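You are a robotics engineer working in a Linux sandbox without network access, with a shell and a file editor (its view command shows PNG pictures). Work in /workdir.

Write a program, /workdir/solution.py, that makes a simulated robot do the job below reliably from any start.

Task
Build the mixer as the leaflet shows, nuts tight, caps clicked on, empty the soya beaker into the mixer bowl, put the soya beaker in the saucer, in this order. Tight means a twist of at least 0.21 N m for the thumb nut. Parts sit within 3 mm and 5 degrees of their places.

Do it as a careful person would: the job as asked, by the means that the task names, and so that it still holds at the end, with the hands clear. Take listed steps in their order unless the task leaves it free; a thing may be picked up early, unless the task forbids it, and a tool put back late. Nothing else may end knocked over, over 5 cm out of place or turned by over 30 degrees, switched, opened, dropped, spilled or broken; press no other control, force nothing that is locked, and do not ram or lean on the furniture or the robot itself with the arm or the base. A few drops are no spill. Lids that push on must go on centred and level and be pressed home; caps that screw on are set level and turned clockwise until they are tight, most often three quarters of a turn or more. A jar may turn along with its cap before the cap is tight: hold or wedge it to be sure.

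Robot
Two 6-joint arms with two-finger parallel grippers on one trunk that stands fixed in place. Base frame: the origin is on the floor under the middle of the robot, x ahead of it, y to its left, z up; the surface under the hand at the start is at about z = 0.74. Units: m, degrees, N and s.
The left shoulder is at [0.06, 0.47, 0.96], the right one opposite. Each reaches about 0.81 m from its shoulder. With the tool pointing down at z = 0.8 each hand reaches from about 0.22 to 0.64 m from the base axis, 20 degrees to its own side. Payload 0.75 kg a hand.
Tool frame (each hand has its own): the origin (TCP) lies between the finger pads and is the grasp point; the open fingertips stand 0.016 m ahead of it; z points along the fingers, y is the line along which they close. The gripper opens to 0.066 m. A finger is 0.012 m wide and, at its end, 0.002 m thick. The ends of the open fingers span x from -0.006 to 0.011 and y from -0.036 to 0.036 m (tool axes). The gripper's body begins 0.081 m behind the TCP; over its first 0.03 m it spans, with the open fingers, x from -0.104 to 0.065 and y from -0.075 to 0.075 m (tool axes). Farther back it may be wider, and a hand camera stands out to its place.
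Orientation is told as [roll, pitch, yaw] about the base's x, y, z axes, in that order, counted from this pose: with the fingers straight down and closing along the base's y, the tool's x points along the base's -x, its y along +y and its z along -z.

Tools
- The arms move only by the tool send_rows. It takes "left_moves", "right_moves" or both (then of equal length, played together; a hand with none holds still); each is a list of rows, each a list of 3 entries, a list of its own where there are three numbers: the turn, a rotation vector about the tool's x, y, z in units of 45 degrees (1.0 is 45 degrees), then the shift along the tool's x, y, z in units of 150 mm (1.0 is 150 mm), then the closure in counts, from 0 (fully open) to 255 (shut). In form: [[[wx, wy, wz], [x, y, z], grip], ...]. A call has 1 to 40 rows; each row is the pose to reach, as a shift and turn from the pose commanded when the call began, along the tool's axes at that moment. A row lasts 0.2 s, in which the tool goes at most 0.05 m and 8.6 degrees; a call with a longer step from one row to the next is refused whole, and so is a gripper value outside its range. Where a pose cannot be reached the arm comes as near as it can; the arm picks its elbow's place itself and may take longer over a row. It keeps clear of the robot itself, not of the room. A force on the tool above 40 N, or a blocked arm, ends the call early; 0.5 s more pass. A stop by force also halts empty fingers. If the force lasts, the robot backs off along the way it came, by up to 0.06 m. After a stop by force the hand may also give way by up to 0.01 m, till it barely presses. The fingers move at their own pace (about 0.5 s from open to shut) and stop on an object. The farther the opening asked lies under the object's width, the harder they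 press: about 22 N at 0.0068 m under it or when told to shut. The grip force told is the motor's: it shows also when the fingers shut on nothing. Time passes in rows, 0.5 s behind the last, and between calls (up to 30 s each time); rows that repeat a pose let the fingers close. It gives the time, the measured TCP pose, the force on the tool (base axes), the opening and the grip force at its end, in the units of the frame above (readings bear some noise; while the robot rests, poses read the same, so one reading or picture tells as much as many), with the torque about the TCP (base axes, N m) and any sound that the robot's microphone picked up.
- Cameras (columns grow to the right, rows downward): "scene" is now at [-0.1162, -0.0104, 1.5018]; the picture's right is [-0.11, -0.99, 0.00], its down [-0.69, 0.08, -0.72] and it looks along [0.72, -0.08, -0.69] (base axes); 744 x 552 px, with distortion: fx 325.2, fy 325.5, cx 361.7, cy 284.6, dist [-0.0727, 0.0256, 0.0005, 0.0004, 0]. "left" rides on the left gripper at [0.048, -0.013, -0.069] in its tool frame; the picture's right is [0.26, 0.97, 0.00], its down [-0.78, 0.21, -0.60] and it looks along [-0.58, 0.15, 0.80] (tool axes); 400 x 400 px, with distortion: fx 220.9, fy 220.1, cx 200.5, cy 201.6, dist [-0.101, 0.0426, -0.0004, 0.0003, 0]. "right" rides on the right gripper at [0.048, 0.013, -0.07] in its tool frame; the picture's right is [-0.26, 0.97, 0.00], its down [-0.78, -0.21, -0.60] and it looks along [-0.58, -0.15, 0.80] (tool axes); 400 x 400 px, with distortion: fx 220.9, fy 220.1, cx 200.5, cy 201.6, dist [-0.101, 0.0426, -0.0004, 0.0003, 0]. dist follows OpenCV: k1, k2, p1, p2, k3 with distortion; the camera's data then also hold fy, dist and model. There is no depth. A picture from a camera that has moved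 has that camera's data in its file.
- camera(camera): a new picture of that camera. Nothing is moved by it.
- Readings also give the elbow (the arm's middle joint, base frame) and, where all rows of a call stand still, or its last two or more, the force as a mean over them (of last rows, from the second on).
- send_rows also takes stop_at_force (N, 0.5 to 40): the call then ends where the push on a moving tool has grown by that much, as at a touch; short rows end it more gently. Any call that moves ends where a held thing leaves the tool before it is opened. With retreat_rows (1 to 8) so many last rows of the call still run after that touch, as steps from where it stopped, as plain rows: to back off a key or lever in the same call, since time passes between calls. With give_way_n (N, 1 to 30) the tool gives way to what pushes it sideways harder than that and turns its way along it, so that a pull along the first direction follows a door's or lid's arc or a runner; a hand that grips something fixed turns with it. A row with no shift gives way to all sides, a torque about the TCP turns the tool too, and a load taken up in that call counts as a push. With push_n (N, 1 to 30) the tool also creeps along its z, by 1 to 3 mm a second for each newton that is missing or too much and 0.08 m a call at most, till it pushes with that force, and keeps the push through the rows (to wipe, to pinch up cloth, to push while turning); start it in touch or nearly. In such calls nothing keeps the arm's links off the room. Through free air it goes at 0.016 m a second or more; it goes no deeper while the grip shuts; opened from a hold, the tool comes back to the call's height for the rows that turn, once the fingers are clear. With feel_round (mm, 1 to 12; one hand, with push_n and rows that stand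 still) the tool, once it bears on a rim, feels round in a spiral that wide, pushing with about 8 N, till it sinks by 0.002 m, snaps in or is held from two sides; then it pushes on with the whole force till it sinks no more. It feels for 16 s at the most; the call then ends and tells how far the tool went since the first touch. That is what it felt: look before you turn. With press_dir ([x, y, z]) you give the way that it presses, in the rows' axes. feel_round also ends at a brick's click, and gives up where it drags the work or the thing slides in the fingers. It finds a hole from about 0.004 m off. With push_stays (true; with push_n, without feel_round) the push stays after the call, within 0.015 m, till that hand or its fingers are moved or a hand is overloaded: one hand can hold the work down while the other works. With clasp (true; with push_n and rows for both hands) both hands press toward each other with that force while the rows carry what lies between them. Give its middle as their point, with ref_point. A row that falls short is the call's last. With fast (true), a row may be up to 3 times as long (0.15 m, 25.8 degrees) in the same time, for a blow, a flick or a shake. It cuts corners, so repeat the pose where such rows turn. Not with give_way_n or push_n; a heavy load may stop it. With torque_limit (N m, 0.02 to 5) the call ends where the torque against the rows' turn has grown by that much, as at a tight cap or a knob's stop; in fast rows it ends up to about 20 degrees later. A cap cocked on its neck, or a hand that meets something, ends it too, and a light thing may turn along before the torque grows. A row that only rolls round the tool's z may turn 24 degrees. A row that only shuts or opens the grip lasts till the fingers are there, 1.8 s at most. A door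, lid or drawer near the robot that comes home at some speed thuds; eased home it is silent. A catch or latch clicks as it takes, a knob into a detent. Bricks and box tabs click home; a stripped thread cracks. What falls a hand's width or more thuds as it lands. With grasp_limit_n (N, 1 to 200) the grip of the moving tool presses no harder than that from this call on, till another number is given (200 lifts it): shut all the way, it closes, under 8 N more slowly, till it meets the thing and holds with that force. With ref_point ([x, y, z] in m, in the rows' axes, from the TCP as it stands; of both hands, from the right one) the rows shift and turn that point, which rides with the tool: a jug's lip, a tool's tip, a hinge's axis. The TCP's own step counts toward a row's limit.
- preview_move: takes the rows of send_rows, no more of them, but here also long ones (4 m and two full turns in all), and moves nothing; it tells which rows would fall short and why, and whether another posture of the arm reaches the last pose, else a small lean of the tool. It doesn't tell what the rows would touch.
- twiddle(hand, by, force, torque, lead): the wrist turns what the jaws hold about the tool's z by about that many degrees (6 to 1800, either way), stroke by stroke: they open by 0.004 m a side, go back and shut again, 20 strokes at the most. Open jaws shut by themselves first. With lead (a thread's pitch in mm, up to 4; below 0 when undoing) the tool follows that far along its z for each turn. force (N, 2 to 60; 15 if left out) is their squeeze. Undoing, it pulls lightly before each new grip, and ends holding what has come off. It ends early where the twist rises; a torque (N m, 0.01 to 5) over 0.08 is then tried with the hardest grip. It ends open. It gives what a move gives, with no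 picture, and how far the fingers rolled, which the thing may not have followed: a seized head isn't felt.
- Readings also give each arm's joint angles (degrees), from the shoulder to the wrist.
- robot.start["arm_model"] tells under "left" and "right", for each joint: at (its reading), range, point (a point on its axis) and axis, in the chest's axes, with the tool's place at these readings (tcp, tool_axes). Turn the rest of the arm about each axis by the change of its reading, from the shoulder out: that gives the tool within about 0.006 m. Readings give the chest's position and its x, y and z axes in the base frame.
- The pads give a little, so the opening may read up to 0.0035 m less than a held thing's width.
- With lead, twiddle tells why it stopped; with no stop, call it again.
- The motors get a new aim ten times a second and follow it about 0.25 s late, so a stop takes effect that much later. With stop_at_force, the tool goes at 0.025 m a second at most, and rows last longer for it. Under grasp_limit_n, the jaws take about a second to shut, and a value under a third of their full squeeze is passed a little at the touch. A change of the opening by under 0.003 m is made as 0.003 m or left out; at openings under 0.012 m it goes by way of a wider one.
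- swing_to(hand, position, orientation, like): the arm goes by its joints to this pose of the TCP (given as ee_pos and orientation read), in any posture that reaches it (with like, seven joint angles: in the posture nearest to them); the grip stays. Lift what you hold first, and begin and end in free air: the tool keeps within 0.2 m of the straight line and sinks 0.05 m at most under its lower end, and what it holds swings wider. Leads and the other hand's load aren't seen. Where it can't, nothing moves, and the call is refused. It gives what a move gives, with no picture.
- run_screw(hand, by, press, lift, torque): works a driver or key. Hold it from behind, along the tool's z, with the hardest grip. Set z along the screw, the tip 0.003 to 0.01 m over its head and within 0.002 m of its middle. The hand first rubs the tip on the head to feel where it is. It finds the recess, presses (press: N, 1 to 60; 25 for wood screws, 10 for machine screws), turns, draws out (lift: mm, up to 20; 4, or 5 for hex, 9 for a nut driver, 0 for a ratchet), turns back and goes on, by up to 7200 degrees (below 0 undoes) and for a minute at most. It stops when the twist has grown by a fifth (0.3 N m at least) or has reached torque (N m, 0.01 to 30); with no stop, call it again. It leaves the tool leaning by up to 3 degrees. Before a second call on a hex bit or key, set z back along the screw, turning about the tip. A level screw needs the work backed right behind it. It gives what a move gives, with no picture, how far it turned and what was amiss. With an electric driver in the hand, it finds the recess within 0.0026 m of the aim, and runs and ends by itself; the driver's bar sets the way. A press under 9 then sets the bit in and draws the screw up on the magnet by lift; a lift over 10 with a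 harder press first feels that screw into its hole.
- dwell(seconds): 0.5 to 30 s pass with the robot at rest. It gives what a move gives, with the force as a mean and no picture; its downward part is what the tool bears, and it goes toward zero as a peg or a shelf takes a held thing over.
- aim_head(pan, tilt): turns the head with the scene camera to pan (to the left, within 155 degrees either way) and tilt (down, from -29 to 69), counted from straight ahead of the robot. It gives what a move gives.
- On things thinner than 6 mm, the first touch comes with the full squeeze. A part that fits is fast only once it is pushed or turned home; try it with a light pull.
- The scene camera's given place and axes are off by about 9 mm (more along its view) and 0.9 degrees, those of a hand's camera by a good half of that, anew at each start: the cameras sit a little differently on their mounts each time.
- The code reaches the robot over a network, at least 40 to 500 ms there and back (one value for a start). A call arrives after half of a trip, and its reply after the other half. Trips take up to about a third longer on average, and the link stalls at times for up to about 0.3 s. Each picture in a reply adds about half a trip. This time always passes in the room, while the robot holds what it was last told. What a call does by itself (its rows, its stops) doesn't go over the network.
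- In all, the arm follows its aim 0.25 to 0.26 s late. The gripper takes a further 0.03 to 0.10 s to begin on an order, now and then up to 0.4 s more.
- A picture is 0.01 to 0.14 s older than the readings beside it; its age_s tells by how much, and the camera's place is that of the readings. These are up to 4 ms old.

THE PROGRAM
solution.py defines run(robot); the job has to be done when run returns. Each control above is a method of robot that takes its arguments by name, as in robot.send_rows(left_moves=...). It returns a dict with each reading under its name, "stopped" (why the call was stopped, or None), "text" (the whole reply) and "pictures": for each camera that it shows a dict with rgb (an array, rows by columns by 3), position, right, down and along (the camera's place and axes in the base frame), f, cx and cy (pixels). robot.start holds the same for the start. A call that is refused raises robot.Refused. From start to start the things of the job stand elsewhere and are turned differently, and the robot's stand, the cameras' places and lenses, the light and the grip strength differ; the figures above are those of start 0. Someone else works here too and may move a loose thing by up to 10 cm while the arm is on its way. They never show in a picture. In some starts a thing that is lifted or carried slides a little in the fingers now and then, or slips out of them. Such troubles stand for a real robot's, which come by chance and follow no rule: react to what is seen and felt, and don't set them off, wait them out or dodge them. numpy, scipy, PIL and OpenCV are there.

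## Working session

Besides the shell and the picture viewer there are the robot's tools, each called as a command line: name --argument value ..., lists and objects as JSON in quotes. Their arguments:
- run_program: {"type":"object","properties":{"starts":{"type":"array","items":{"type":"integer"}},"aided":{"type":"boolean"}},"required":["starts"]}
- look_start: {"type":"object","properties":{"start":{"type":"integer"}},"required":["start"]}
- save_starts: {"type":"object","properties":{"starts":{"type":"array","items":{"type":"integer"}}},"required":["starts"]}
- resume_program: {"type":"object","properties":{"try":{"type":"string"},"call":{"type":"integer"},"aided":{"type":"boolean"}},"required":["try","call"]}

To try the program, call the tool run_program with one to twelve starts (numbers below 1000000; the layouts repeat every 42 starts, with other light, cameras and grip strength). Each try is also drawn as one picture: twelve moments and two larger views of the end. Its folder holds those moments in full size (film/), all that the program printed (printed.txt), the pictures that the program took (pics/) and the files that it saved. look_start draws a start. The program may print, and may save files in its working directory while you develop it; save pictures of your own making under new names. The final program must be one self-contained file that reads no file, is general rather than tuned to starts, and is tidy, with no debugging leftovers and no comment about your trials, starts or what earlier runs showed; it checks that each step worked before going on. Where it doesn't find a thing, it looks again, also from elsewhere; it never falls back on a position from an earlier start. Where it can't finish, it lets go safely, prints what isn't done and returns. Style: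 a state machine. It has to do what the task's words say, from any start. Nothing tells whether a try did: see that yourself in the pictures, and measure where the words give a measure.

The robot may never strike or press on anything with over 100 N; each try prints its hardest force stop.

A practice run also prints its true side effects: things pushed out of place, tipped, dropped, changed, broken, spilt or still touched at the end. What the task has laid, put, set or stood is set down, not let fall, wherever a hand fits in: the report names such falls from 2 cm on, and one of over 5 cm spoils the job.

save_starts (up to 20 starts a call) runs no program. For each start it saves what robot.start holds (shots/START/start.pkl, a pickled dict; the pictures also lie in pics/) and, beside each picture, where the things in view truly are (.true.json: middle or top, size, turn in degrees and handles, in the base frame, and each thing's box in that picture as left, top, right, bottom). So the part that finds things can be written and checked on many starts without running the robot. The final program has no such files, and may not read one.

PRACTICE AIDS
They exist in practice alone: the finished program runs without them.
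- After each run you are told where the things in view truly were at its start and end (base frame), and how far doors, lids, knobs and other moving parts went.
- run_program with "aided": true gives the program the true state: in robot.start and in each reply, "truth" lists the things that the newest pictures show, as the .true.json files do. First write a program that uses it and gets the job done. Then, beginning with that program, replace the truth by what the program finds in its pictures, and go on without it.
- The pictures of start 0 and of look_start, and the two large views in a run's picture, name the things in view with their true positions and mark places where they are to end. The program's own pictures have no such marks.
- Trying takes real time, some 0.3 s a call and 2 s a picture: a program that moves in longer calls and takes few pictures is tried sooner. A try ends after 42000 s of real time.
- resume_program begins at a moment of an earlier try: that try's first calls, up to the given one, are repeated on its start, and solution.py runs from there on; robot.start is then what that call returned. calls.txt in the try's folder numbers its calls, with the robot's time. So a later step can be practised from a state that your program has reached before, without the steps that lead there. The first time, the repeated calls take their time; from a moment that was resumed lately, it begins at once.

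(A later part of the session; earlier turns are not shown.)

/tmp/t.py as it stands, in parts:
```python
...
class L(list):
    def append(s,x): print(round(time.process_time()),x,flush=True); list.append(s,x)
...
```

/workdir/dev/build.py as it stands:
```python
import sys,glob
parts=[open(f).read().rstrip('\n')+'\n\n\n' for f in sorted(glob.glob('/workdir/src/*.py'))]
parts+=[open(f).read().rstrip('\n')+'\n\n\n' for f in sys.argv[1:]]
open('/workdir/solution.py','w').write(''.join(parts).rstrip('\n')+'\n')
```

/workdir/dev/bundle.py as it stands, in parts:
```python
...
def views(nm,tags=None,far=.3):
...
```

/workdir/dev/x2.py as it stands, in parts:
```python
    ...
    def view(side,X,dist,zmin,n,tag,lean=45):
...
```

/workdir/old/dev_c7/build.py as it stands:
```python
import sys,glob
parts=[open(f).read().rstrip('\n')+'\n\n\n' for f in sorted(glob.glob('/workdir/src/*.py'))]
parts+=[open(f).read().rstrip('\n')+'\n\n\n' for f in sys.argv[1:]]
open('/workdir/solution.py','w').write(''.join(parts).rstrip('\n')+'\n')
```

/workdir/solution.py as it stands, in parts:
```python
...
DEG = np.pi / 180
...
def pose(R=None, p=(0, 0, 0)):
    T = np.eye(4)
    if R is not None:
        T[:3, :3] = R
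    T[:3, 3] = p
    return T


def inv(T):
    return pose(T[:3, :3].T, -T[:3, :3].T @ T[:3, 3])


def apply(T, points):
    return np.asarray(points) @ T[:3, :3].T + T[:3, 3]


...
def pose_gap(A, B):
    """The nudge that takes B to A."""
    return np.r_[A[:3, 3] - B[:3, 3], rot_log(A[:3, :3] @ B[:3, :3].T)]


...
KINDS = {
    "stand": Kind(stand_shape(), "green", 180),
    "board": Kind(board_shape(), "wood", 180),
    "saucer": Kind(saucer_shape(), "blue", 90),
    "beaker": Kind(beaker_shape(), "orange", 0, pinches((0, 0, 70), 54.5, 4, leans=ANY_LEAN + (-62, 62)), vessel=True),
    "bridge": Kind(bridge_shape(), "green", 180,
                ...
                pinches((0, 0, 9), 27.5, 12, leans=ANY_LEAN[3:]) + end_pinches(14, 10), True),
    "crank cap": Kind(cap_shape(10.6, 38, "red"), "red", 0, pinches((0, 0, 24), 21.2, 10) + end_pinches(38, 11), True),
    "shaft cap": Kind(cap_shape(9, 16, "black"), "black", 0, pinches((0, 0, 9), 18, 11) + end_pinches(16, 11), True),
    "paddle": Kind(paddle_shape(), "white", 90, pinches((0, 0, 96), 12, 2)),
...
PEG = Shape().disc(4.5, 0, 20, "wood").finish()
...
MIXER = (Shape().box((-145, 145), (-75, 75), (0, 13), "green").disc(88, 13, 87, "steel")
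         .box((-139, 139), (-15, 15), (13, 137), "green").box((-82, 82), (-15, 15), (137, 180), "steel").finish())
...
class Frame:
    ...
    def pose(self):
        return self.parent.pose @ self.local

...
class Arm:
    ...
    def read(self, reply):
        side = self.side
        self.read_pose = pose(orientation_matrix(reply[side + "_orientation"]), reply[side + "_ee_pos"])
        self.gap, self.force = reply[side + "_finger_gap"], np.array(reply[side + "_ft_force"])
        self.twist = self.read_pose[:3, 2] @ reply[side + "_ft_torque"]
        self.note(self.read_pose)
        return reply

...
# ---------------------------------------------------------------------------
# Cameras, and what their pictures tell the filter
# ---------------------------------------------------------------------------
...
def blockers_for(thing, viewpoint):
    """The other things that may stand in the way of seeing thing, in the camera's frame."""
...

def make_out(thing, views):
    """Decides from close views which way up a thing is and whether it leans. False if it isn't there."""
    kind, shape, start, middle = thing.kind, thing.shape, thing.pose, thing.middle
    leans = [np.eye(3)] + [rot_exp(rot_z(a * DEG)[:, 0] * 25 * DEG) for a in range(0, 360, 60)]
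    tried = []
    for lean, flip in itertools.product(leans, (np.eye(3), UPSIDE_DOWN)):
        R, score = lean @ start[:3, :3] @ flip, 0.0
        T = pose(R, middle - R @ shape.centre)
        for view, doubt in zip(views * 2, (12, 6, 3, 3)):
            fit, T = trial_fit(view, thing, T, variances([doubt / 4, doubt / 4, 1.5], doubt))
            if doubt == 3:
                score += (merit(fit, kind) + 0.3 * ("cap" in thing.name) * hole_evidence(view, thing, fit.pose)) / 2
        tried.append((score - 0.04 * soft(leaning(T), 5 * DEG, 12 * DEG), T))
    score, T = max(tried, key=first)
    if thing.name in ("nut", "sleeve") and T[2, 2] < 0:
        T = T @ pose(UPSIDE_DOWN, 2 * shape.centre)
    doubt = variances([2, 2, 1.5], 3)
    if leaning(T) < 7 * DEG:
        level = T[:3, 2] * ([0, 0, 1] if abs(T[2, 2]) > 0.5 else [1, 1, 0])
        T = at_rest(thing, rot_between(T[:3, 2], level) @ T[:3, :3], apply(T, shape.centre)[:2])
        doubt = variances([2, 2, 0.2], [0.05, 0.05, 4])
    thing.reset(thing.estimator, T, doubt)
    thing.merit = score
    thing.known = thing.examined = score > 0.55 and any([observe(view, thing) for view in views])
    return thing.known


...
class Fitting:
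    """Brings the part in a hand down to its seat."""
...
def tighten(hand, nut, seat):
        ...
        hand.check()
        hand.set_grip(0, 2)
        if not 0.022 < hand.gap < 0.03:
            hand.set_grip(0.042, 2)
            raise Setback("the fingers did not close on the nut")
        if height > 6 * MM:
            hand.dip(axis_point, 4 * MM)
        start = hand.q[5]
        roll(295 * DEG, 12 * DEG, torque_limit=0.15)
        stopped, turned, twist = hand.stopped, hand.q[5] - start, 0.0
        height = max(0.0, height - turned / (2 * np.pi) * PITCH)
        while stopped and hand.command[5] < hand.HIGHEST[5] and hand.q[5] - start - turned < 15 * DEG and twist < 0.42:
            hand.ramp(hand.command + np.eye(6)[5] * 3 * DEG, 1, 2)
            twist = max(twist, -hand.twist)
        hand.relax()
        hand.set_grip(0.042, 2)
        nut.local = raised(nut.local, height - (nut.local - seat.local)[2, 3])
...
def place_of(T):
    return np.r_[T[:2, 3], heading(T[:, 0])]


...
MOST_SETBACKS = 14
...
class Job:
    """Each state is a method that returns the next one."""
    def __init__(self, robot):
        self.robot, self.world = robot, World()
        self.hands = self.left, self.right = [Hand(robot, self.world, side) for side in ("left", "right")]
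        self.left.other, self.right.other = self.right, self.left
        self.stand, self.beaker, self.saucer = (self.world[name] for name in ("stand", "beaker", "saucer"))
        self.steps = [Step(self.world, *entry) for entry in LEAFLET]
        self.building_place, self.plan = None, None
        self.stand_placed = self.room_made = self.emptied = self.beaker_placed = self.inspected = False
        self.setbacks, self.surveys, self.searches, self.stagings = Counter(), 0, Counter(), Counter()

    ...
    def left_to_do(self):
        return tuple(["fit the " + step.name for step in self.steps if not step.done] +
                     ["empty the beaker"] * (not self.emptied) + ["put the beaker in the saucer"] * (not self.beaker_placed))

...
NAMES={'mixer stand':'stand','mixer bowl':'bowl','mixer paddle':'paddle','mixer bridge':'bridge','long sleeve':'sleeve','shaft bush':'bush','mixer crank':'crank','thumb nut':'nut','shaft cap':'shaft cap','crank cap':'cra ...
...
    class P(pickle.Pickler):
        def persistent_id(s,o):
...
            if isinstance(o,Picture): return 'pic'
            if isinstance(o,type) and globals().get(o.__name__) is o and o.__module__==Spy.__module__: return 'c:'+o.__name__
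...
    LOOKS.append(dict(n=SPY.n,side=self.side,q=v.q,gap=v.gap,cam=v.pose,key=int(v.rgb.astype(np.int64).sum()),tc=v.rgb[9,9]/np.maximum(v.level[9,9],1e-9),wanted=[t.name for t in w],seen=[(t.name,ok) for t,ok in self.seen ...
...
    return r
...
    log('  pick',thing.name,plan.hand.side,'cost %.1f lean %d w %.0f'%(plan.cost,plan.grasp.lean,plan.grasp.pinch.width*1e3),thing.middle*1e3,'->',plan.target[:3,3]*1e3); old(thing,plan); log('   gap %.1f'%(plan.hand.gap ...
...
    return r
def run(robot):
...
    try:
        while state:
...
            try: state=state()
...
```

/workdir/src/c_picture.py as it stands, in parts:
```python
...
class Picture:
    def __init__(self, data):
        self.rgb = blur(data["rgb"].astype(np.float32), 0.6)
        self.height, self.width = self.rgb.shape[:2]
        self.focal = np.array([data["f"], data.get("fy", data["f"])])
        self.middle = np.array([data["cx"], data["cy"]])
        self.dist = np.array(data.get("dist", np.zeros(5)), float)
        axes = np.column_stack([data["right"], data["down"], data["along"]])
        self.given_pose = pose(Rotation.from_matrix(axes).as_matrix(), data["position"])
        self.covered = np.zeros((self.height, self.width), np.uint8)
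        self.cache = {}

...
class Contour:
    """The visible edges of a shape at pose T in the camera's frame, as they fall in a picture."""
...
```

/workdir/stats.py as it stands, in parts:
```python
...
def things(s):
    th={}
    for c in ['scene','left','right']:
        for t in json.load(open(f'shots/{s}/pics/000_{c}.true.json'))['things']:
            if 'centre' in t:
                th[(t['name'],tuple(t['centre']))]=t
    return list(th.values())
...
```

```bash
cd /workdir && grep -n "class \|def " src/c_picture.py && cat > dev/aid.py <<'EOF'
import pickle,os,io,time,sys,traceback
np.set_printoptions(precision=1,suppress=True,linewidth=200)
NAMES={'mixer stand':'stand','mixer bowl':'bowl','mixer paddle':'paddle','mixer bridge':'bridge','long sleeve':'sleeve','shaft bush':'bush','mixer crank':'crank','thumb nut':'nut','shaft cap':'shaft cap','crank cap':'crank cap','soya beaker':'beaker','saucer':'saucer','peg board':'board'}
RESUME=None; UNTIL=None
class Spy:
    def __init__(self,robot): self.r=robot; self.start=robot.start; self.Refused=robot.Refused; self.n=0; self.t=0; self.last=None; self.truth=None
    def __getattr__(self,name):
        f=getattr(self.r,name)
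        def g(**k):
            self.n+=1; r=f(**k); self.t=r.get('t',self.t)
            if name!='camera': self.last=r
            else: self.truth=r.get('truth')
            ex={a:b for a,b in r.items() if not a.startswith(('left','right','chest','head')) and a not in('t','text','truth','pictures') and b}
            if ex and 'torque_limit' not in k: log('   !!',str(ex)[:200])
            return r
        return g
SPY=None; LOGF=None
def log(*a): print('%5d'%SPY.n,*a,file=LOGF,flush=True)
def save(name,obj):
    class P(pickle.Pickler):
        def persistent_id(s,o):
            if o is SPY: return 'robot'
            if isinstance(o,Picture): return 'pic'
            if isinstance(o,type) and globals().get(o.__name__) is o and o.__module__==Spy.__module__: return 'c:'+o.__name__
            if isinstance(o,Shape): return 's:'+next(n for n,x in shapes().items() if x is o)
    with open(f'ck/{name}.pkl','wb') as f: P(f).dump((SPY.n,obj))
def shapes(): return {**{n:k.shape for n,k in KINDS.items()},'PEG':PEG,'MIXER':MIXER}
def load(path):
    class U(pickle.Unpickler):
        def persistent_load(s,i): return SPY if i=='robot' else None if i=='pic' else shapes()[i[2:]] if i[0]=='s' else globals()[i[2:]]
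    SPY.n,obj=U(open(path,'rb')).load(); return obj
def show(view,things,name):
    z=2; im=np.clip(view.level*np.array([200,180,150])*0.9,0,255).astype(np.uint8)[:,:,::-1]; im=cv2.resize(np.ascontiguousarray(im),None,fx=z,fy=z,interpolation=cv2.INTER_CUBIC)
    for t,ok in things.items():
        c=Contour(view,t.shape,inv(view.pose)@t.pose,blockers_for(t,view.pose))
        for u,v in np.round((c.pixels[::2]+.5)*z-.5).astype(int): im[v:v+2,u:u+2]=(255,0,255) if ok else (0,0,255)
    cv2.putText(im,name,(5,25),0,.9,(0,255,255),2); cv2.imwrite('look/'+name+'.jpg',im)
def wrapped(owner,name):
    def deco(f):
        old=getattr(owner,name) if owner else globals()[name]
        new=lambda *a,**k:f(old,*a,**k)
        setattr(owner,name,new) if owner else globals().__setitem__(name,new)
    return deco
LOOKS=[]; FITS={}
@wrapped(Fit,'__init__')
def _(old,self,picture,shape,*a,**k):
    old(self,picture,shape,*a,**k); FITS[id(shape)]=max(FITS.get(id(shape),0),self.support)
@wrapped(Hand,'look')
def _(old,self,*w,**k):
    FITS.clear(); r=old(self,*w,**k); show(self.view,self.seen,'%04d'%SPY.n); v=self.view
    LOOKS.append(dict(n=SPY.n,side=self.side,q=v.q,gap=v.gap,cam=v.pose,key=int(v.rgb.astype(np.int64).sum()),tc=v.rgb[9,9]/np.maximum(v.level[9,9],1e-9),wanted=[t.name for t in w],seen=[(t.name,ok) for t,ok in self.seen.items()],truth=SPY.truth,est=[(t.name,t.pose,t.held) for t in self.world.things if t.known]))
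    bad=['%s:%s %.2f'%(t.name,ok,FITS.get(id(t.shape),0)) for t,ok in self.seen.items() if ok is False or (not ok and t in w)]
    if bad: log('   look',*bad)
    return r
@wrapped(None,'pick_up')
def _(old,thing,plan):
    log('  pick',thing.name,plan.hand.side,'cost %.1f lean %d w %.0f'%(plan.cost,plan.grasp.lean,plan.grasp.pinch.width*1e3),thing.middle*1e3,'->',plan.target[:3,3]*1e3); old(thing,plan); log('   gap %.1f'%(plan.hand.gap*1e3),'in hand',(thing.local-inv(plan.grasp.held))[:3,3]*1e3,'turn',pose_gap(thing.local,inv(plan.grasp.held))[3:]/DEG)
@wrapped(None,'pull')
def _(old,hand,stand,drag,grasp):
    p0=place_of(stand.pose); old(hand,stand,drag,grasp); log('  pull',hand.side,drag.end,drag.way*1e3,p0*[1e3,1e3,57.3],'want',drag.places[-1]*[1e3,1e3,57.3],'guess',place_of(stand.pose)*[1e3,1e3,57.3])
@wrapped(None,'find')
def _(old,thing,*a):
    r=old(thing,*a)
    if not r or thing.merit<.7 or JOB.surveys>1 or len(a)>1: log('  find',thing.name,r,'%.2f'%thing.merit,thing.middle*1e3)
    return r
@wrapped(None,'make_out')
def _(old,thing,views):
    r=old(thing,views); show(views[-1],{thing:r},'%04dm'%SPY.n); log('  make_out',thing.name,r,'%.2f'%thing.merit,'axis',thing.pose[:3,2]*10); return r
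def at(F): return (F.thing.pose-F.seat.parent.pose@F.local)[:3,3]*1e3
Fitting.pecked=lambda F,entry:log('   peck off',F.offset[:2]*1e3,'at',at(F))
@wrapped(Fitting,'rattle')
def _(old,F,*a,**k): h=F.height; old(F,*a,**k); log('   rattle %.1f'%(h*1e3),at(F))
@wrapped(Fitting,'let_go')
def _(old,F):
    a=at(F); r=old(F); log('   let go at',a,'seen',r,(F.thing.local-F.seat.local)[:3,3]*1e3); return r
@wrapped(Arm,'bear')
def _(old,h,q,force,point):
    r=old(h,q,force,point); log('    bear',force,'at',apply(h.pose,point)*1e3,'read',h.force,'gap %.1f'%(h.gap*1e3)); return r
@wrapped(Arm,'send')
def _(old,h,c,**o):
    q=h.q[5]; r=old(h,c,**o)
    if 'torque_limit' in o: log('    stroke %.0f twist %.2f gap %.1f'%((h.q[5]-q)/DEG,h.twist,h.gap*1e3),h.stopped and h.stopped[:30] or '')
    return r
def run(robot):
    global SPY,LOGF,JOB
    SPY=Spy(robot); LOGF=open('dev.log','w'); os.makedirs('ck',exist_ok=True); os.makedirs('look',exist_ok=True)
    if RESUME: JOB=job=load(RESUME); state=job.choose
    else: JOB=job=Job(SPY); state=job.wake
    try:
        while state:
            if state.__name__=='choose': save('%04d'%SPY.n,job)
            else: log('== %s'%state.__name__,'(%s)'%(job.left_to_do() or [''])[0],'t %.0f'%SPY.t)
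            if UNTIL and UNTIL(job,state): break
            try: state=state()
            except (Setback,robot.Refused) as e:
                log('SETBACK',e,'/'.join(f.name for f in traceback.extract_tb(e.__traceback__)[1:] if f.name not in('<lambda>','_')))
                job.setbacks[job.left_to_do()[:1]]+=1; state=job.recover if job.setbacks[job.left_to_do()[:1]]<min(MOST_SETBACKS,6) else job.give_up
    except Exception: log(traceback.format_exc()); print('CRASH')
    pickle.dump(LOOKS,open('looks.pkl','wb'))
    log('stand',place_of(job.stand.pose)*[1e3,1e3,57.3],'t %.0f'%SPY.t,'setbacks',sum(job.setbacks.values()))
EOF
python dev/build.py dev/aid.py && python -c "exec(open('solution.py').read())" && wc -l solution.py
```

```text
5:def soft(x, low, high):
25:def blur(image, sigma):
29:def slopes(image):
33:def sample(image, pixels):
38:class Picture:
39:    def __init__(self, data):
50:    def balance(self, table_colour):
56:    def project(self, points):
63:    def rays(self, pixels):
68:    def shows(self, pixels, border=3):
73:    def looks(self, material):
79:    def busy(self):
84:    def edge_field(self, material, scale):
98:class Contour:
101:    def __init__(self, picture, shape, T, blockers=(), most=220):
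131:class Fit:
137:    def __init__(self, picture, shape, prior, spread, blockers=(), seed=0):
146:    def contour(self, T, most=220):
150:    def search(self, spread):
177:    def scores(self, contour, tries, scale):
190:    def profiles(self, contour):
209:    def refine(self, T):
3000 solution.py
```

run_program --starts '[0,7]' --aided true

```text
start 0: the program ran to its end; ended at 6 s after 5 calls; force stops 0; side effects: none; picture: runs/045_start0/film.png
truly, at the start (base frame, m): mixer stand middle [0.556, -0.017, 0.808], turned -105.0 degrees; mixer bowl middle [0.595, 0.292, 0.776], turned -59.0 degrees; mixer paddle middle [0.564, -0.292, 0.807], turned -89.0 degrees; mixer bridge middle [0.347, -0.082, 0.745], turned -88.0 degrees; long sleeve middle [0.41, -0.275, 0.795], turned -74.0 degrees; long sleeve middle [0.426, -0.333, 0.795], turned -74.0 degrees; shaft bush middle [0.424, -0.541, 0.75], turned 39.0 degrees; mixer crank middle [0.577, -0.418, 0.757], turned -145.0 degrees; thumb nut middle [0.673, -0.232, 0.747], turned -70.0 degrees; thumb nut middle [0.662, -0.371, 0.747], turned 37.0 degrees; shaft cap middle [0.419, -0.085, 0.748], turned 121.0 degrees; crank cap middle [0.36, -0.355, 0.759], turned 31.0 degrees; soya beaker middle [0.392, 0.174, 0.783], turned 32.0 degrees; saucer top [0.392, 0.325, 0.744], turned -112.0 degrees; saucer middle [0.392, 0.325, 0.746], turned -112.0 degrees; peg board middle [0.404, -0.355, 0.753], turned -74.0 degrees
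truly, at the end (base frame, m): mixer stand middle [0.556, -0.017, 0.808], turned -105.0 degrees; mixer bowl middle [0.595, 0.292, 0.776], turned -59.0 degrees; mixer paddle middle [0.564, -0.292, 0.807], turned -89.0 degrees; mixer bridge middle [0.347, -0.082, 0.745], turned -88.0 degrees; long sleeve middle [0.41, -0.275, 0.795], turned -74.0 degrees; long sleeve middle [0.426, -0.333, 0.795], turned -74.0 degrees; shaft bush middle [0.424, -0.541, 0.75], turned 39.0 degrees; mixer crank middle [0.577, -0.418, 0.757], turned -145.0 degrees; thumb nut middle [0.673, -0.232, 0.747], turned -70.0 degrees; thumb nut middle [0.662, -0.371, 0.747], turned 37.0 degrees; shaft cap middle [0.419, -0.085, 0.748], turned 121.0 degrees; crank cap middle [0.36, -0.355, 0.759], turned 31.0 degrees; soya beaker middle [0.392, 0.174, 0.783], turned 32.0 degrees; saucer top [0.392, 0.325, 0.744], turned -112.0 degrees; saucer middle [0.392, 0.325, 0.746], turned -112.0 degrees; peg board middle [0.404, -0.355, 0.753], turned -74.0 degrees
CRASH

start 7: the program ran to its end; ended at 6 s after 5 calls; force stops 0; side effects: none; picture: runs/045_start7/film.png
truly, at the start (base frame, m): mixer stand middle [0.466, -0.061, 0.808], turned -105.0 degrees; mixer bowl middle [0.518, 0.274, 0.776], turned 114.0 degrees; mixer paddle middle [0.557, -0.354, 0.807], turned -164.0 degrees; mixer bridge middle [0.25, -0.07, 0.745], turned -96.0 degrees; long sleeve middle [0.338, -0.285, 0.795], turned -90.0 degrees; long sleeve middle [0.338, -0.345, 0.795], turned -90.0 degrees; shaft bush middle [0.433, -0.272, 0.75], turned -142.0 degrees; mixer crank middle [0.461, -0.524, 0.757], turned 121.0 degrees; thumb nut middle [0.315, -0.159, 0.747], turned -47.0 degrees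; thumb nut middle [0.302, -0.499, 0.747], turned 52.0 degrees; shaft cap middle [0.366, -0.534, 0.748], turned -38.0 degrees; crank cap middle [0.427, -0.396, 0.751], turned 150.0 degrees; soya beaker middle [0.3, 0.169, 0.783], turned 101.0 degrees; saucer top [0.322, 0.311, 0.744], turned -89.0 degrees; saucer middle [0.322, 0.311, 0.746], turned -89.0 degrees; peg board middle [0.31, -0.36, 0.753], turned -90.0 degrees
truly, at the end (base frame, m): mixer stand middle [0.466, -0.061, 0.808], turned -105.0 degrees; mixer bowl middle [0.518, 0.274, 0.776], turned 114.0 degrees; mixer paddle middle [0.557, -0.354, 0.807], turned -164.0 degrees; mixer bridge middle [0.25, -0.07, 0.745], turned -96.0 degrees; long sleeve middle [0.338, -0.285, 0.795], turned -90.0 degrees; long sleeve middle [0.338, -0.345, 0.795], turned -90.0 degrees; shaft bush middle [0.433, -0.272, 0.75], turned -142.0 degrees; mixer crank middle [0.461, -0.524, 0.757], turned 121.0 degrees; thumb nut middle [0.315, -0.159, 0.747], turned -47.0 degrees; thumb nut middle [0.302, -0.499, 0.747], turned 52.0 degrees; shaft cap middle [0.366, -0.534, 0.748], turned -38.0 degrees; crank cap middle [0.427, -0.396, 0.751], turned 150.0 degrees; soya beaker middle [0.3, 0.169, 0.783], turned 101.0 degrees; saucer top [0.322, 0.311, 0.744], turned -89.0 degrees; saucer middle [0.322, 0.311, 0.746], turned -89.0 degrees; peg board middle [0.31, -0.36, 0.753], turned -90.0 degrees
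CRASH
```

```bash
cd /workdir && cat runs/045_start0/dev.log | tail -8; sed -n 38,56p src/c_picture.py
```

```text
    step = np.dstack(list(slopes(self.looks(material)))) * (self.covered == 0)[..., None]
                                 ~~~~~~~~~~^^^^^^^^^^
  File "solution.py", line 370, in looks
    self.cache[material] = LOOKS[MATERIALS[material]](*self.tones).astype(np.float32)
                           ~~~~~^^^^^^^^^^^^^^^^^^^^^
TypeError: list indices must be integers or slices, not str

    5 stand [0. 0. 0.] t 5 setbacks 0
class Picture:
    def __init__(self, data):
        self.rgb = blur(data["rgb"].astype(np.float32), 0.6)
        self.height, self.width = self.rgb.shape[:2]
        self.focal = np.array([data["f"], data.get("fy", data["f"])])
        self.middle = np.array([data["cx"], data["cy"]])
        self.dist = np.array(data.get("dist", np.zeros(5)), float)
        axes = np.column_stack([data["right"], data["down"], data["along"]])
        self.given_pose = pose(Rotation.from_matrix(axes).as_matrix(), data["position"])
        self.covered = np.zeros((self.height, self.width), np.uint8)
        self.cache = {}

    def balance(self, table_colour):
        """Tells colours relative to the table's, which cancels the light and the colour cast."""
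        self.level = self.rgb / table_colour.astype(np.float32)
        r, g, b = cv2.split(np.log(self.level + 0.04))
        self.tones = r - g, g - b, (r + g + b) / 3

    def project(self, points):
```

```bash
cd /workdir && sed -i 's/\bLOOKS\b/LOOKLOG/g' dev/aid.py && cat >> dev/build.py <<'EOF'
import ast,collections
names=collections.Counter()
for n in ast.parse(open('/workdir/solution.py').read()).body:
    if isinstance(n,(ast.FunctionDef,ast.ClassDef)): names[n.name]+=1
    if isinstance(n,ast.Assign):
        for t in n.targets:
            for x in ast.walk(t):
                if isinstance(x,ast.Name) and isinstance(x.ctx,ast.Store): names[x.id]+=1
d=[k for k,v in names.items() if v>1 and k not in('_','run','RESUME','UNTIL')]
if d: print('DUPLICATES',d)
exec(open('/workdir/solution.py').read(),{'__name__':'s'})
EOF
python dev/build.py dev/aid.py; python -m pyflakes --version 2>&1 | head -1
```

```text
python3.13: No module named pyflakes
```

run_program --starts '[0,7]' --aided true

```text
start 0: the program ran to its end; ended at 2411 s after 1122 calls; force stops 3, the hardest at 42 N; side effects: none; picture: runs/046_start0/film.png
truly, at the start (base frame, m): mixer stand middle [0.556, -0.017, 0.808], turned -105.0 degrees; mixer bowl middle [0.595, 0.292, 0.776], turned -59.0 degrees; mixer paddle middle [0.564, -0.292, 0.807], turned -89.0 degrees; mixer bridge middle [0.347, -0.082, 0.745], turned -88.0 degrees; long sleeve middle [0.41, -0.275, 0.795], turned -74.0 degrees; long sleeve middle [0.426, -0.333, 0.795], turned -74.0 degrees; shaft bush middle [0.424, -0.541, 0.75], turned 39.0 degrees; mixer crank middle [0.577, -0.418, 0.757], turned -145.0 degrees; thumb nut middle [0.673, -0.232, 0.747], turned -70.0 degrees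; thumb nut middle [0.662, -0.371, 0.747], turned 37.0 degrees; shaft cap middle [0.419, -0.085, 0.748], turned 121.0 degrees; crank cap middle [0.36, -0.355, 0.759], turned 31.0 degrees; soya beaker middle [0.392, 0.174, 0.783], turned 32.0 degrees; saucer top [0.392, 0.325, 0.744], turned -112.0 degrees; saucer middle [0.392, 0.325, 0.746], turned -112.0 degrees; peg board middle [0.404, -0.355, 0.753], turned -74.0 degrees
truly, at the end (base frame, m): mixer stand middle [0.449, -0.126, 0.808], turned -49.0 degrees; mixer bowl middle [0.448, -0.124, 0.79], turned -139.0 degrees; mixer paddle middle [0.449, -0.125, 0.825], turned -138.0 degrees; mixer bridge middle [0.448, -0.126, 0.854], turned -49.0 degrees; long sleeve middle [0.53, -0.221, 0.801], turned -76.0 degrees; long sleeve middle [0.367, -0.031, 0.801], turned -27.0 degrees; shaft bush middle [0.449, -0.126, 0.859], turned 106.0 degrees; mixer crank middle [0.47, -0.153, 0.885], turned -52.0 degrees; thumb nut middle [0.531, -0.221, 0.866], turned -75.0 degrees; thumb nut middle [0.367, -0.032, 0.866], turned 30.0 degrees; shaft cap middle [0.449, -0.126, 0.89], turned 119.0 degrees; crank cap middle [0.492, -0.181, 0.898], turned 117.0 degrees; soya beaker middle [0.392, 0.174, 0.783], turned 32.0 degrees; saucer top [0.392, 0.325, 0.744], turned -112.0 degrees; peg board middle [0.402, -0.356, 0.753], turned -74.0 degrees; saucer middle [0.392, 0.325, 0.746], turned -112.0 degrees
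Not done: fit the shaft cap, empty the beaker, put the beaker in the saucer

start 7: the program ran to its end; ended at 4313 s after 1854 calls; force stops 9, the hardest at 40 N; side effects: none; picture: runs/046_start7/film.png
truly, at the start (base frame, m): mixer stand middle [0.466, -0.061, 0.808], turned -105.0 degrees; mixer bowl middle [0.518, 0.274, 0.776], turned 114.0 degrees; mixer paddle middle [0.557, -0.354, 0.807], turned -164.0 degrees; mixer bridge middle [0.25, -0.07, 0.745], turned -96.0 degrees; long sleeve middle [0.338, -0.285, 0.795], turned -90.0 degrees; long sleeve middle [0.338, -0.345, 0.795], turned -90.0 degrees; shaft bush middle [0.433, -0.272, 0.75], turned -142.0 degrees; mixer crank middle [0.461, -0.524, 0.757], turned 121.0 degrees; thumb nut middle [0.315, -0.159, 0.747], turned -47.0 degrees; thumb nut middle [0.302, -0.499, 0.747], turned 52.0 degrees; shaft cap middle [0.366, -0.534, 0.748], turned -38.0 degrees; crank cap middle [0.427, -0.396, 0.751], turned 150.0 degrees; soya beaker middle [0.3, 0.169, 0.783], turned 101.0 degrees; saucer top [0.322, 0.311, 0.744], turned -89.0 degrees; saucer middle [0.322, 0.311, 0.746], turned -89.0 degrees; peg board middle [0.31, -0.36, 0.753], turned -90.0 degrees
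truly, at the end (base frame, m): mixer stand middle [0.427, -0.122, 0.808], turned -51.0 degrees; mixer bowl middle [0.428, -0.122, 0.79], turned -1.0 degrees; mixer paddle middle [0.428, -0.122, 0.825], turned -141.0 degrees; mixer bridge middle [0.428, -0.122, 0.854], turned -51.0 degrees; long sleeve middle [0.505, -0.22, 0.801], turned -91.0 degrees; long sleeve middle [0.349, -0.025, 0.801], turned -44.0 degrees; shaft bush middle [0.428, -0.122, 0.859], turned -121.0 degrees; mixer crank middle [0.407, -0.096, 0.885], turned 130.0 degrees; thumb nut middle [0.505, -0.22, 0.866], turned -82.0 degrees; thumb nut middle [0.35, -0.024, 0.866], turned 159.0 degrees; shaft cap middle [0.428, -0.122, 0.889], turned -57.0 degrees; crank cap middle [0.384, -0.069, 0.899], turned 55.0 degrees; soya beaker middle [0.325, 0.307, 0.787], turned 118.0 degrees; saucer top [0.322, 0.31, 0.744], turned -89.0 degrees; peg board middle [0.307, -0.362, 0.753], turned -89.0 degrees; saucer middle [0.322, 0.31, 0.746], turned -89.0 degrees
Not done: empty the beaker
```

```bash
cd /workdir && grep -v "bear\|peck" runs/046_start0/dev.log | cut -c1-190 | head -150
```

```text
    0 == wake (fit the bowl) t 0
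   18 == survey (fit the bowl) t 18
   39 == walk_stand (fit the bowl) t 73
   39   pick bridge right cost 1.1 lean 0 w 42 [345.6 -87.5 745.2] -> [ 584. -528.  740.]
   50    gap 41.0 in hand [-2.1 -0.2  1.3] turn [ 0.3 -0.4  0.1]
   60 == walk_stand (fit the bowl) t 134
   65   make_out shaft cap True 1.30 axis [-0.  0. 10.]
   65   pick shaft cap right cost 0.4 lean 0 w 18 [417.8 -92.4 747.8] -> [ 488. -504.  740.]
   75    gap 16.8 in hand [-1.7 -0.2  0.6] turn [ 0.4 -0.7  0. ]
   85 == walk_stand (fit the bowl) t 191
   99    !! {'stopped': 'stopped in row 4 (left hand): the arm was blocked; the commanded pose is now the measured one', 'stops so far': 1, 'stopped in row 4 (left hand)': 'the arm was block
  100    !! {'stops so far': 1}
  101    !! {'stops so far': 1}
  102    !! {'stops so far': 1}
  102   pull left 1.0 [-67.6 -18.1] [555.4 -26.   74.9] want [520.9 -48.4  90.3] guess [538.2 -18.2  84.1]
  104    !! {'stops so far': 1}
  105    !! {'stops so far': 1}
  106 == walk_stand (fit the bowl) t 240
  106   pick paddle right cost 1.0 lean 0 w 12 [ 560.9 -300.   806.6] -> [ 536. -348.  740.]
  107    !! {'stops so far': 1}
  108    !! {'stops so far': 1}
  109    !! {'stops so far': 1}
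  111    !! {'stops so far': 1}
  112    !! {'stops so far': 1}
  114    !! {'stops so far': 1}
  115    !! {'stops so far': 1}
  116    !! {'stops so far': 1}
  117    !! {'stops so far': 1}
  118    !! {'stops so far': 1}
  119    gap 11.1 in hand [-0.  -0.7 -0.2] turn [ 0.5 -0.  -0. ]
  120    !! {'stops so far': 1}
  122    !! {'stops so far': 1}
  123    !! {'stops so far': 1}
  124    !! {'stops so far': 1}
  125    !! {'stops so far': 1}
  126    !! {'stops so far': 1}
  127    !! {'stops so far': 1}
  128 == walk_stand (fit the bowl) t 288
  129    !! {'stops so far': 1}
  130    !! {'stops so far': 1}
  132    !! {'stops so far': 1}
  134    !! {'stops so far': 1}
  135    !! {'stops so far': 1}
  136    !! {'stops so far': 1}
  137    !! {'stops so far': 1}
  138    !! {'stops so far': 1}
  139    !! {'stops so far': 1}
  140    !! {'stops so far': 1}
  141    !! {'stopped': 'stopped in row 4 (right hand): the arm was blocked; the commanded pose is now the measured one', 'stops so far': 2, 'stopped in row 4 (right hand)': 'the arm was blo
  142    !! {'stops so far': 2}
  143    !! {'stops so far': 2}
  144    !! {'stops so far': 2}
  144   pull right -1.0 [ 25.9 -96.6] [536.9 -22.1  83.2] want [ 546.8 -117.8   90.6] guess [533.8 -42.4  83.1]
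  146    !! {'stops so far': 2}
  147    !! {'stops so far': 2}
  148 == walk_stand (fit the bowl) t 329
  149    !! {'stops so far': 2}
  150    !! {'stops so far': 2}
  151    !! {'stops so far': 2}
  153    !! {'stops so far': 2}
  155    !! {'stops so far': 2}
  156    !! {'stops so far': 2}
  157    !! {'stops so far': 2}
  158    !! {'stops so far': 2}
  159    !! {'stops so far': 2}
  160    !! {'stops so far': 2}
  161    !! {'stopped': 'stopped in row 4 (right hand): the force on the tool passed its limit at 40 N (the readings are from after the stop); the commanded pose is now the measured one', 's
  162    !! {'stops so far': '3, the hardest at 40 N'}
  163    !! {'stops so far': '3, the hardest at 40 N'}
  164    !! {'stops so far': '3, the hardest at 40 N'}
  164   pull right -1.0 [ 18.1 -67.6] [532.5 -42.4  82.9] want [ 538.6 -109.1   88.4] guess [531.8 -62.6  83.3]
  166    !! {'stops so far': '3, the hardest at 40 N'}
  167    !! {'stops so far': '3, the hardest at 40 N'}
  168 == walk_stand (fit the bowl) t 374
  169    !! {'stops so far': '3, the hardest at 40 N'}
  170    !! {'stops so far': '3, the hardest at 40 N'}
  172    !! {'stops so far': '3, the hardest at 40 N'}
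  174    !! {'stops so far': '3, the hardest at 40 N'}
  175    !! {'stops so far': '3, the hardest at 40 N'}
  176    !! {'stops so far': '3, the hardest at 40 N'}
  177    !! {'stops so far': '3, the hardest at 40 N'}
  178    !! {'stops so far': '3, the hardest at 40 N'}
  179    !! {'stops so far': '3, the hardest at 40 N'}
  180    !! {'stops so far': '3, the hardest at 40 N'}
  181    !! {'stopped': 'stopped in row 4 (right hand): the arm was blocked; the commanded pose is now the measured one', 'stops so far': '4, the hardest at 40 N', 'stopped in row 4 (right h
  182    !! {'stops so far': '4, the hardest at 40 N'}
  183    !! {'stops so far': '4, the hardest at 40 N'}
  184    !! {'stops so far': '4, the hardest at 40 N'}
  184   pull right -1.0 [ 35.  -60.6] [528.8 -60.3  82.1] want [ 543.9 -119.7   91.2] guess [528.5 -63.5  82.4]
  186    !! {'stops so far': '4, the hardest at 40 N'}
  187    !! {'stops so far': '4, the hardest at 40 N'}
  188 == walk_stand (fit the bowl) t 418
  189    !! {'stops so far': '4, the hardest at 40 N'}
  190    !! {'stops so far': '4, the hardest at 40 N'}
  192    !! {'stops so far': '4, the hardest at 40 N'}
  194    !! {'stops so far': '4, the hardest at 40 N'}
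  195    !! {'stops so far': '4, the hardest at 40 N'}
  196    !! {'stops so far': '4, the hardest at 40 N'}
  197    !! {'stops so far': '4, the hardest at 40 N'}
  198    !! {'stops so far': '4, the hardest at 40 N'}
  199    !! {'stops so far': '4, the hardest at 40 N'}
  200    !! {'stops so far': '4, the hardest at 40 N'}
  201    !! {'stops so far': '4, the hardest at 40 N'}
  202    !! {'stops so far': '4, the hardest at 40 N'}
  202   pull right -1.0 [ 21.7 -12.5] [528.3 -63.3  82.6] want [538.3 -74.8  88. ] guess [538.7 -70.1  87.9]
  204    !! {'stops so far': '4, the hardest at 40 N'}
  205    !! {'stops so far': '4, the hardest at 40 N'}
  206 == walk_stand (fit the bowl) t 459
  207    !! {'stops so far': '4, the hardest at 40 N'}
  208    !! {'stops so far': '4, the hardest at 40 N'}
  209    !! {'stops so far': '4, the hardest at 40 N'}
  211    !! {'stops so far': '4, the hardest at 40 N'}
  213    !! {'stops so far': '4, the hardest at 40 N'}
  214    !! {'stops so far': '4, the hardest at 40 N'}
  215    !! {'stops so far': '4, the hardest at 40 N'}
  216    !! {'stops so far': '4, the hardest at 40 N'}
  217    !! {'stops so far': '4, the hardest at 40 N'}
  218    !! {'stops so far': '4, the hardest at 40 N'}
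  219    !! {'stops so far': '4, the hardest at 40 N'}
  220    !! {'stopped': 'stopped in row 4 (left hand): the arm was blocked; the commanded pose is now the measured one', 'stops so far': '5, the hardest at 40 N', 'stopped in row 4 (left han
  221    !! {'stops so far': '5, the hardest at 40 N'}
  222    !! {'stops so far': '5, the hardest at 40 N'}
  223    !! {'stops so far': '5, the hardest at 40 N'}
  223   pull left 1.0 [-155.9  -90. ] [539.3 -69.5  87.7] want [ 466.7 -132.   128.8] guess [531.5 -68.9  91.8]
  225    !! {'stops so far': '5, the hardest at 40 N'}
  226    !! {'stops so far': '5, the hardest at 40 N'}
  227 == walk_stand (fit the bowl) t 506
  228    !! {'stops so far': '5, the hardest at 40 N'}
  229    !! {'stops so far': '5, the hardest at 40 N'}
  231    !! {'stops so far': '5, the hardest at 40 N'}
  233    !! {'stops so far': '5, the hardest at 40 N'}
  234    !! {'stops so far': '5, the hardest at 40 N'}
  235    !! {'stops so far': '5, the hardest at 40 N'}
  236    !! {'stops so far': '5, the hardest at 40 N'}
  237    !! {'stops so far': '5, the hardest at 40 N'}
  238    !! {'stops so far': '5, the hardest at 40 N'}
  239    !! {'stops so far': '5, the hardest at 40 N'}
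  240    !! {'stopped': 'stopped in row 4 (left hand): the arm was blocked; the commanded pose is now the measured one', 'stops so far': '6, the hardest at 40 N', 'stopped in row 4 (left han
  241    !! {'stops so far': '6, the hardest at 40 N'}
  242    !! {'stops so far': '6, the hardest at 40 N'}
  243    !! {'stops so far': '6, the hardest at 40 N'}
  243   pull left 1.0 [-155.9  -90. ] [530.9 -69.4  91.6] want [ 457.1 -125.5  133.2] guess [520.4 -70.5  96.8]
  245    !! {'stops so far': '6, the hardest at 40 N'}
  246    !! {'stops so far': '6, the hardest at 40 N'}
  247 == walk_stand (fit the bowl) t 549
  248    !! {'stops so far': '6, the hardest at 40 N'}
  249    !! {'stops so far': '6, the hardest at 40 N'}
  251    !! {'stops so far': '6, the hardest at 40 N'}
  253    !! {'stops so far': '6, the hardest at 40 N'}
  254    !! {'stops so far': '6, the hardest at 40 N'}
```

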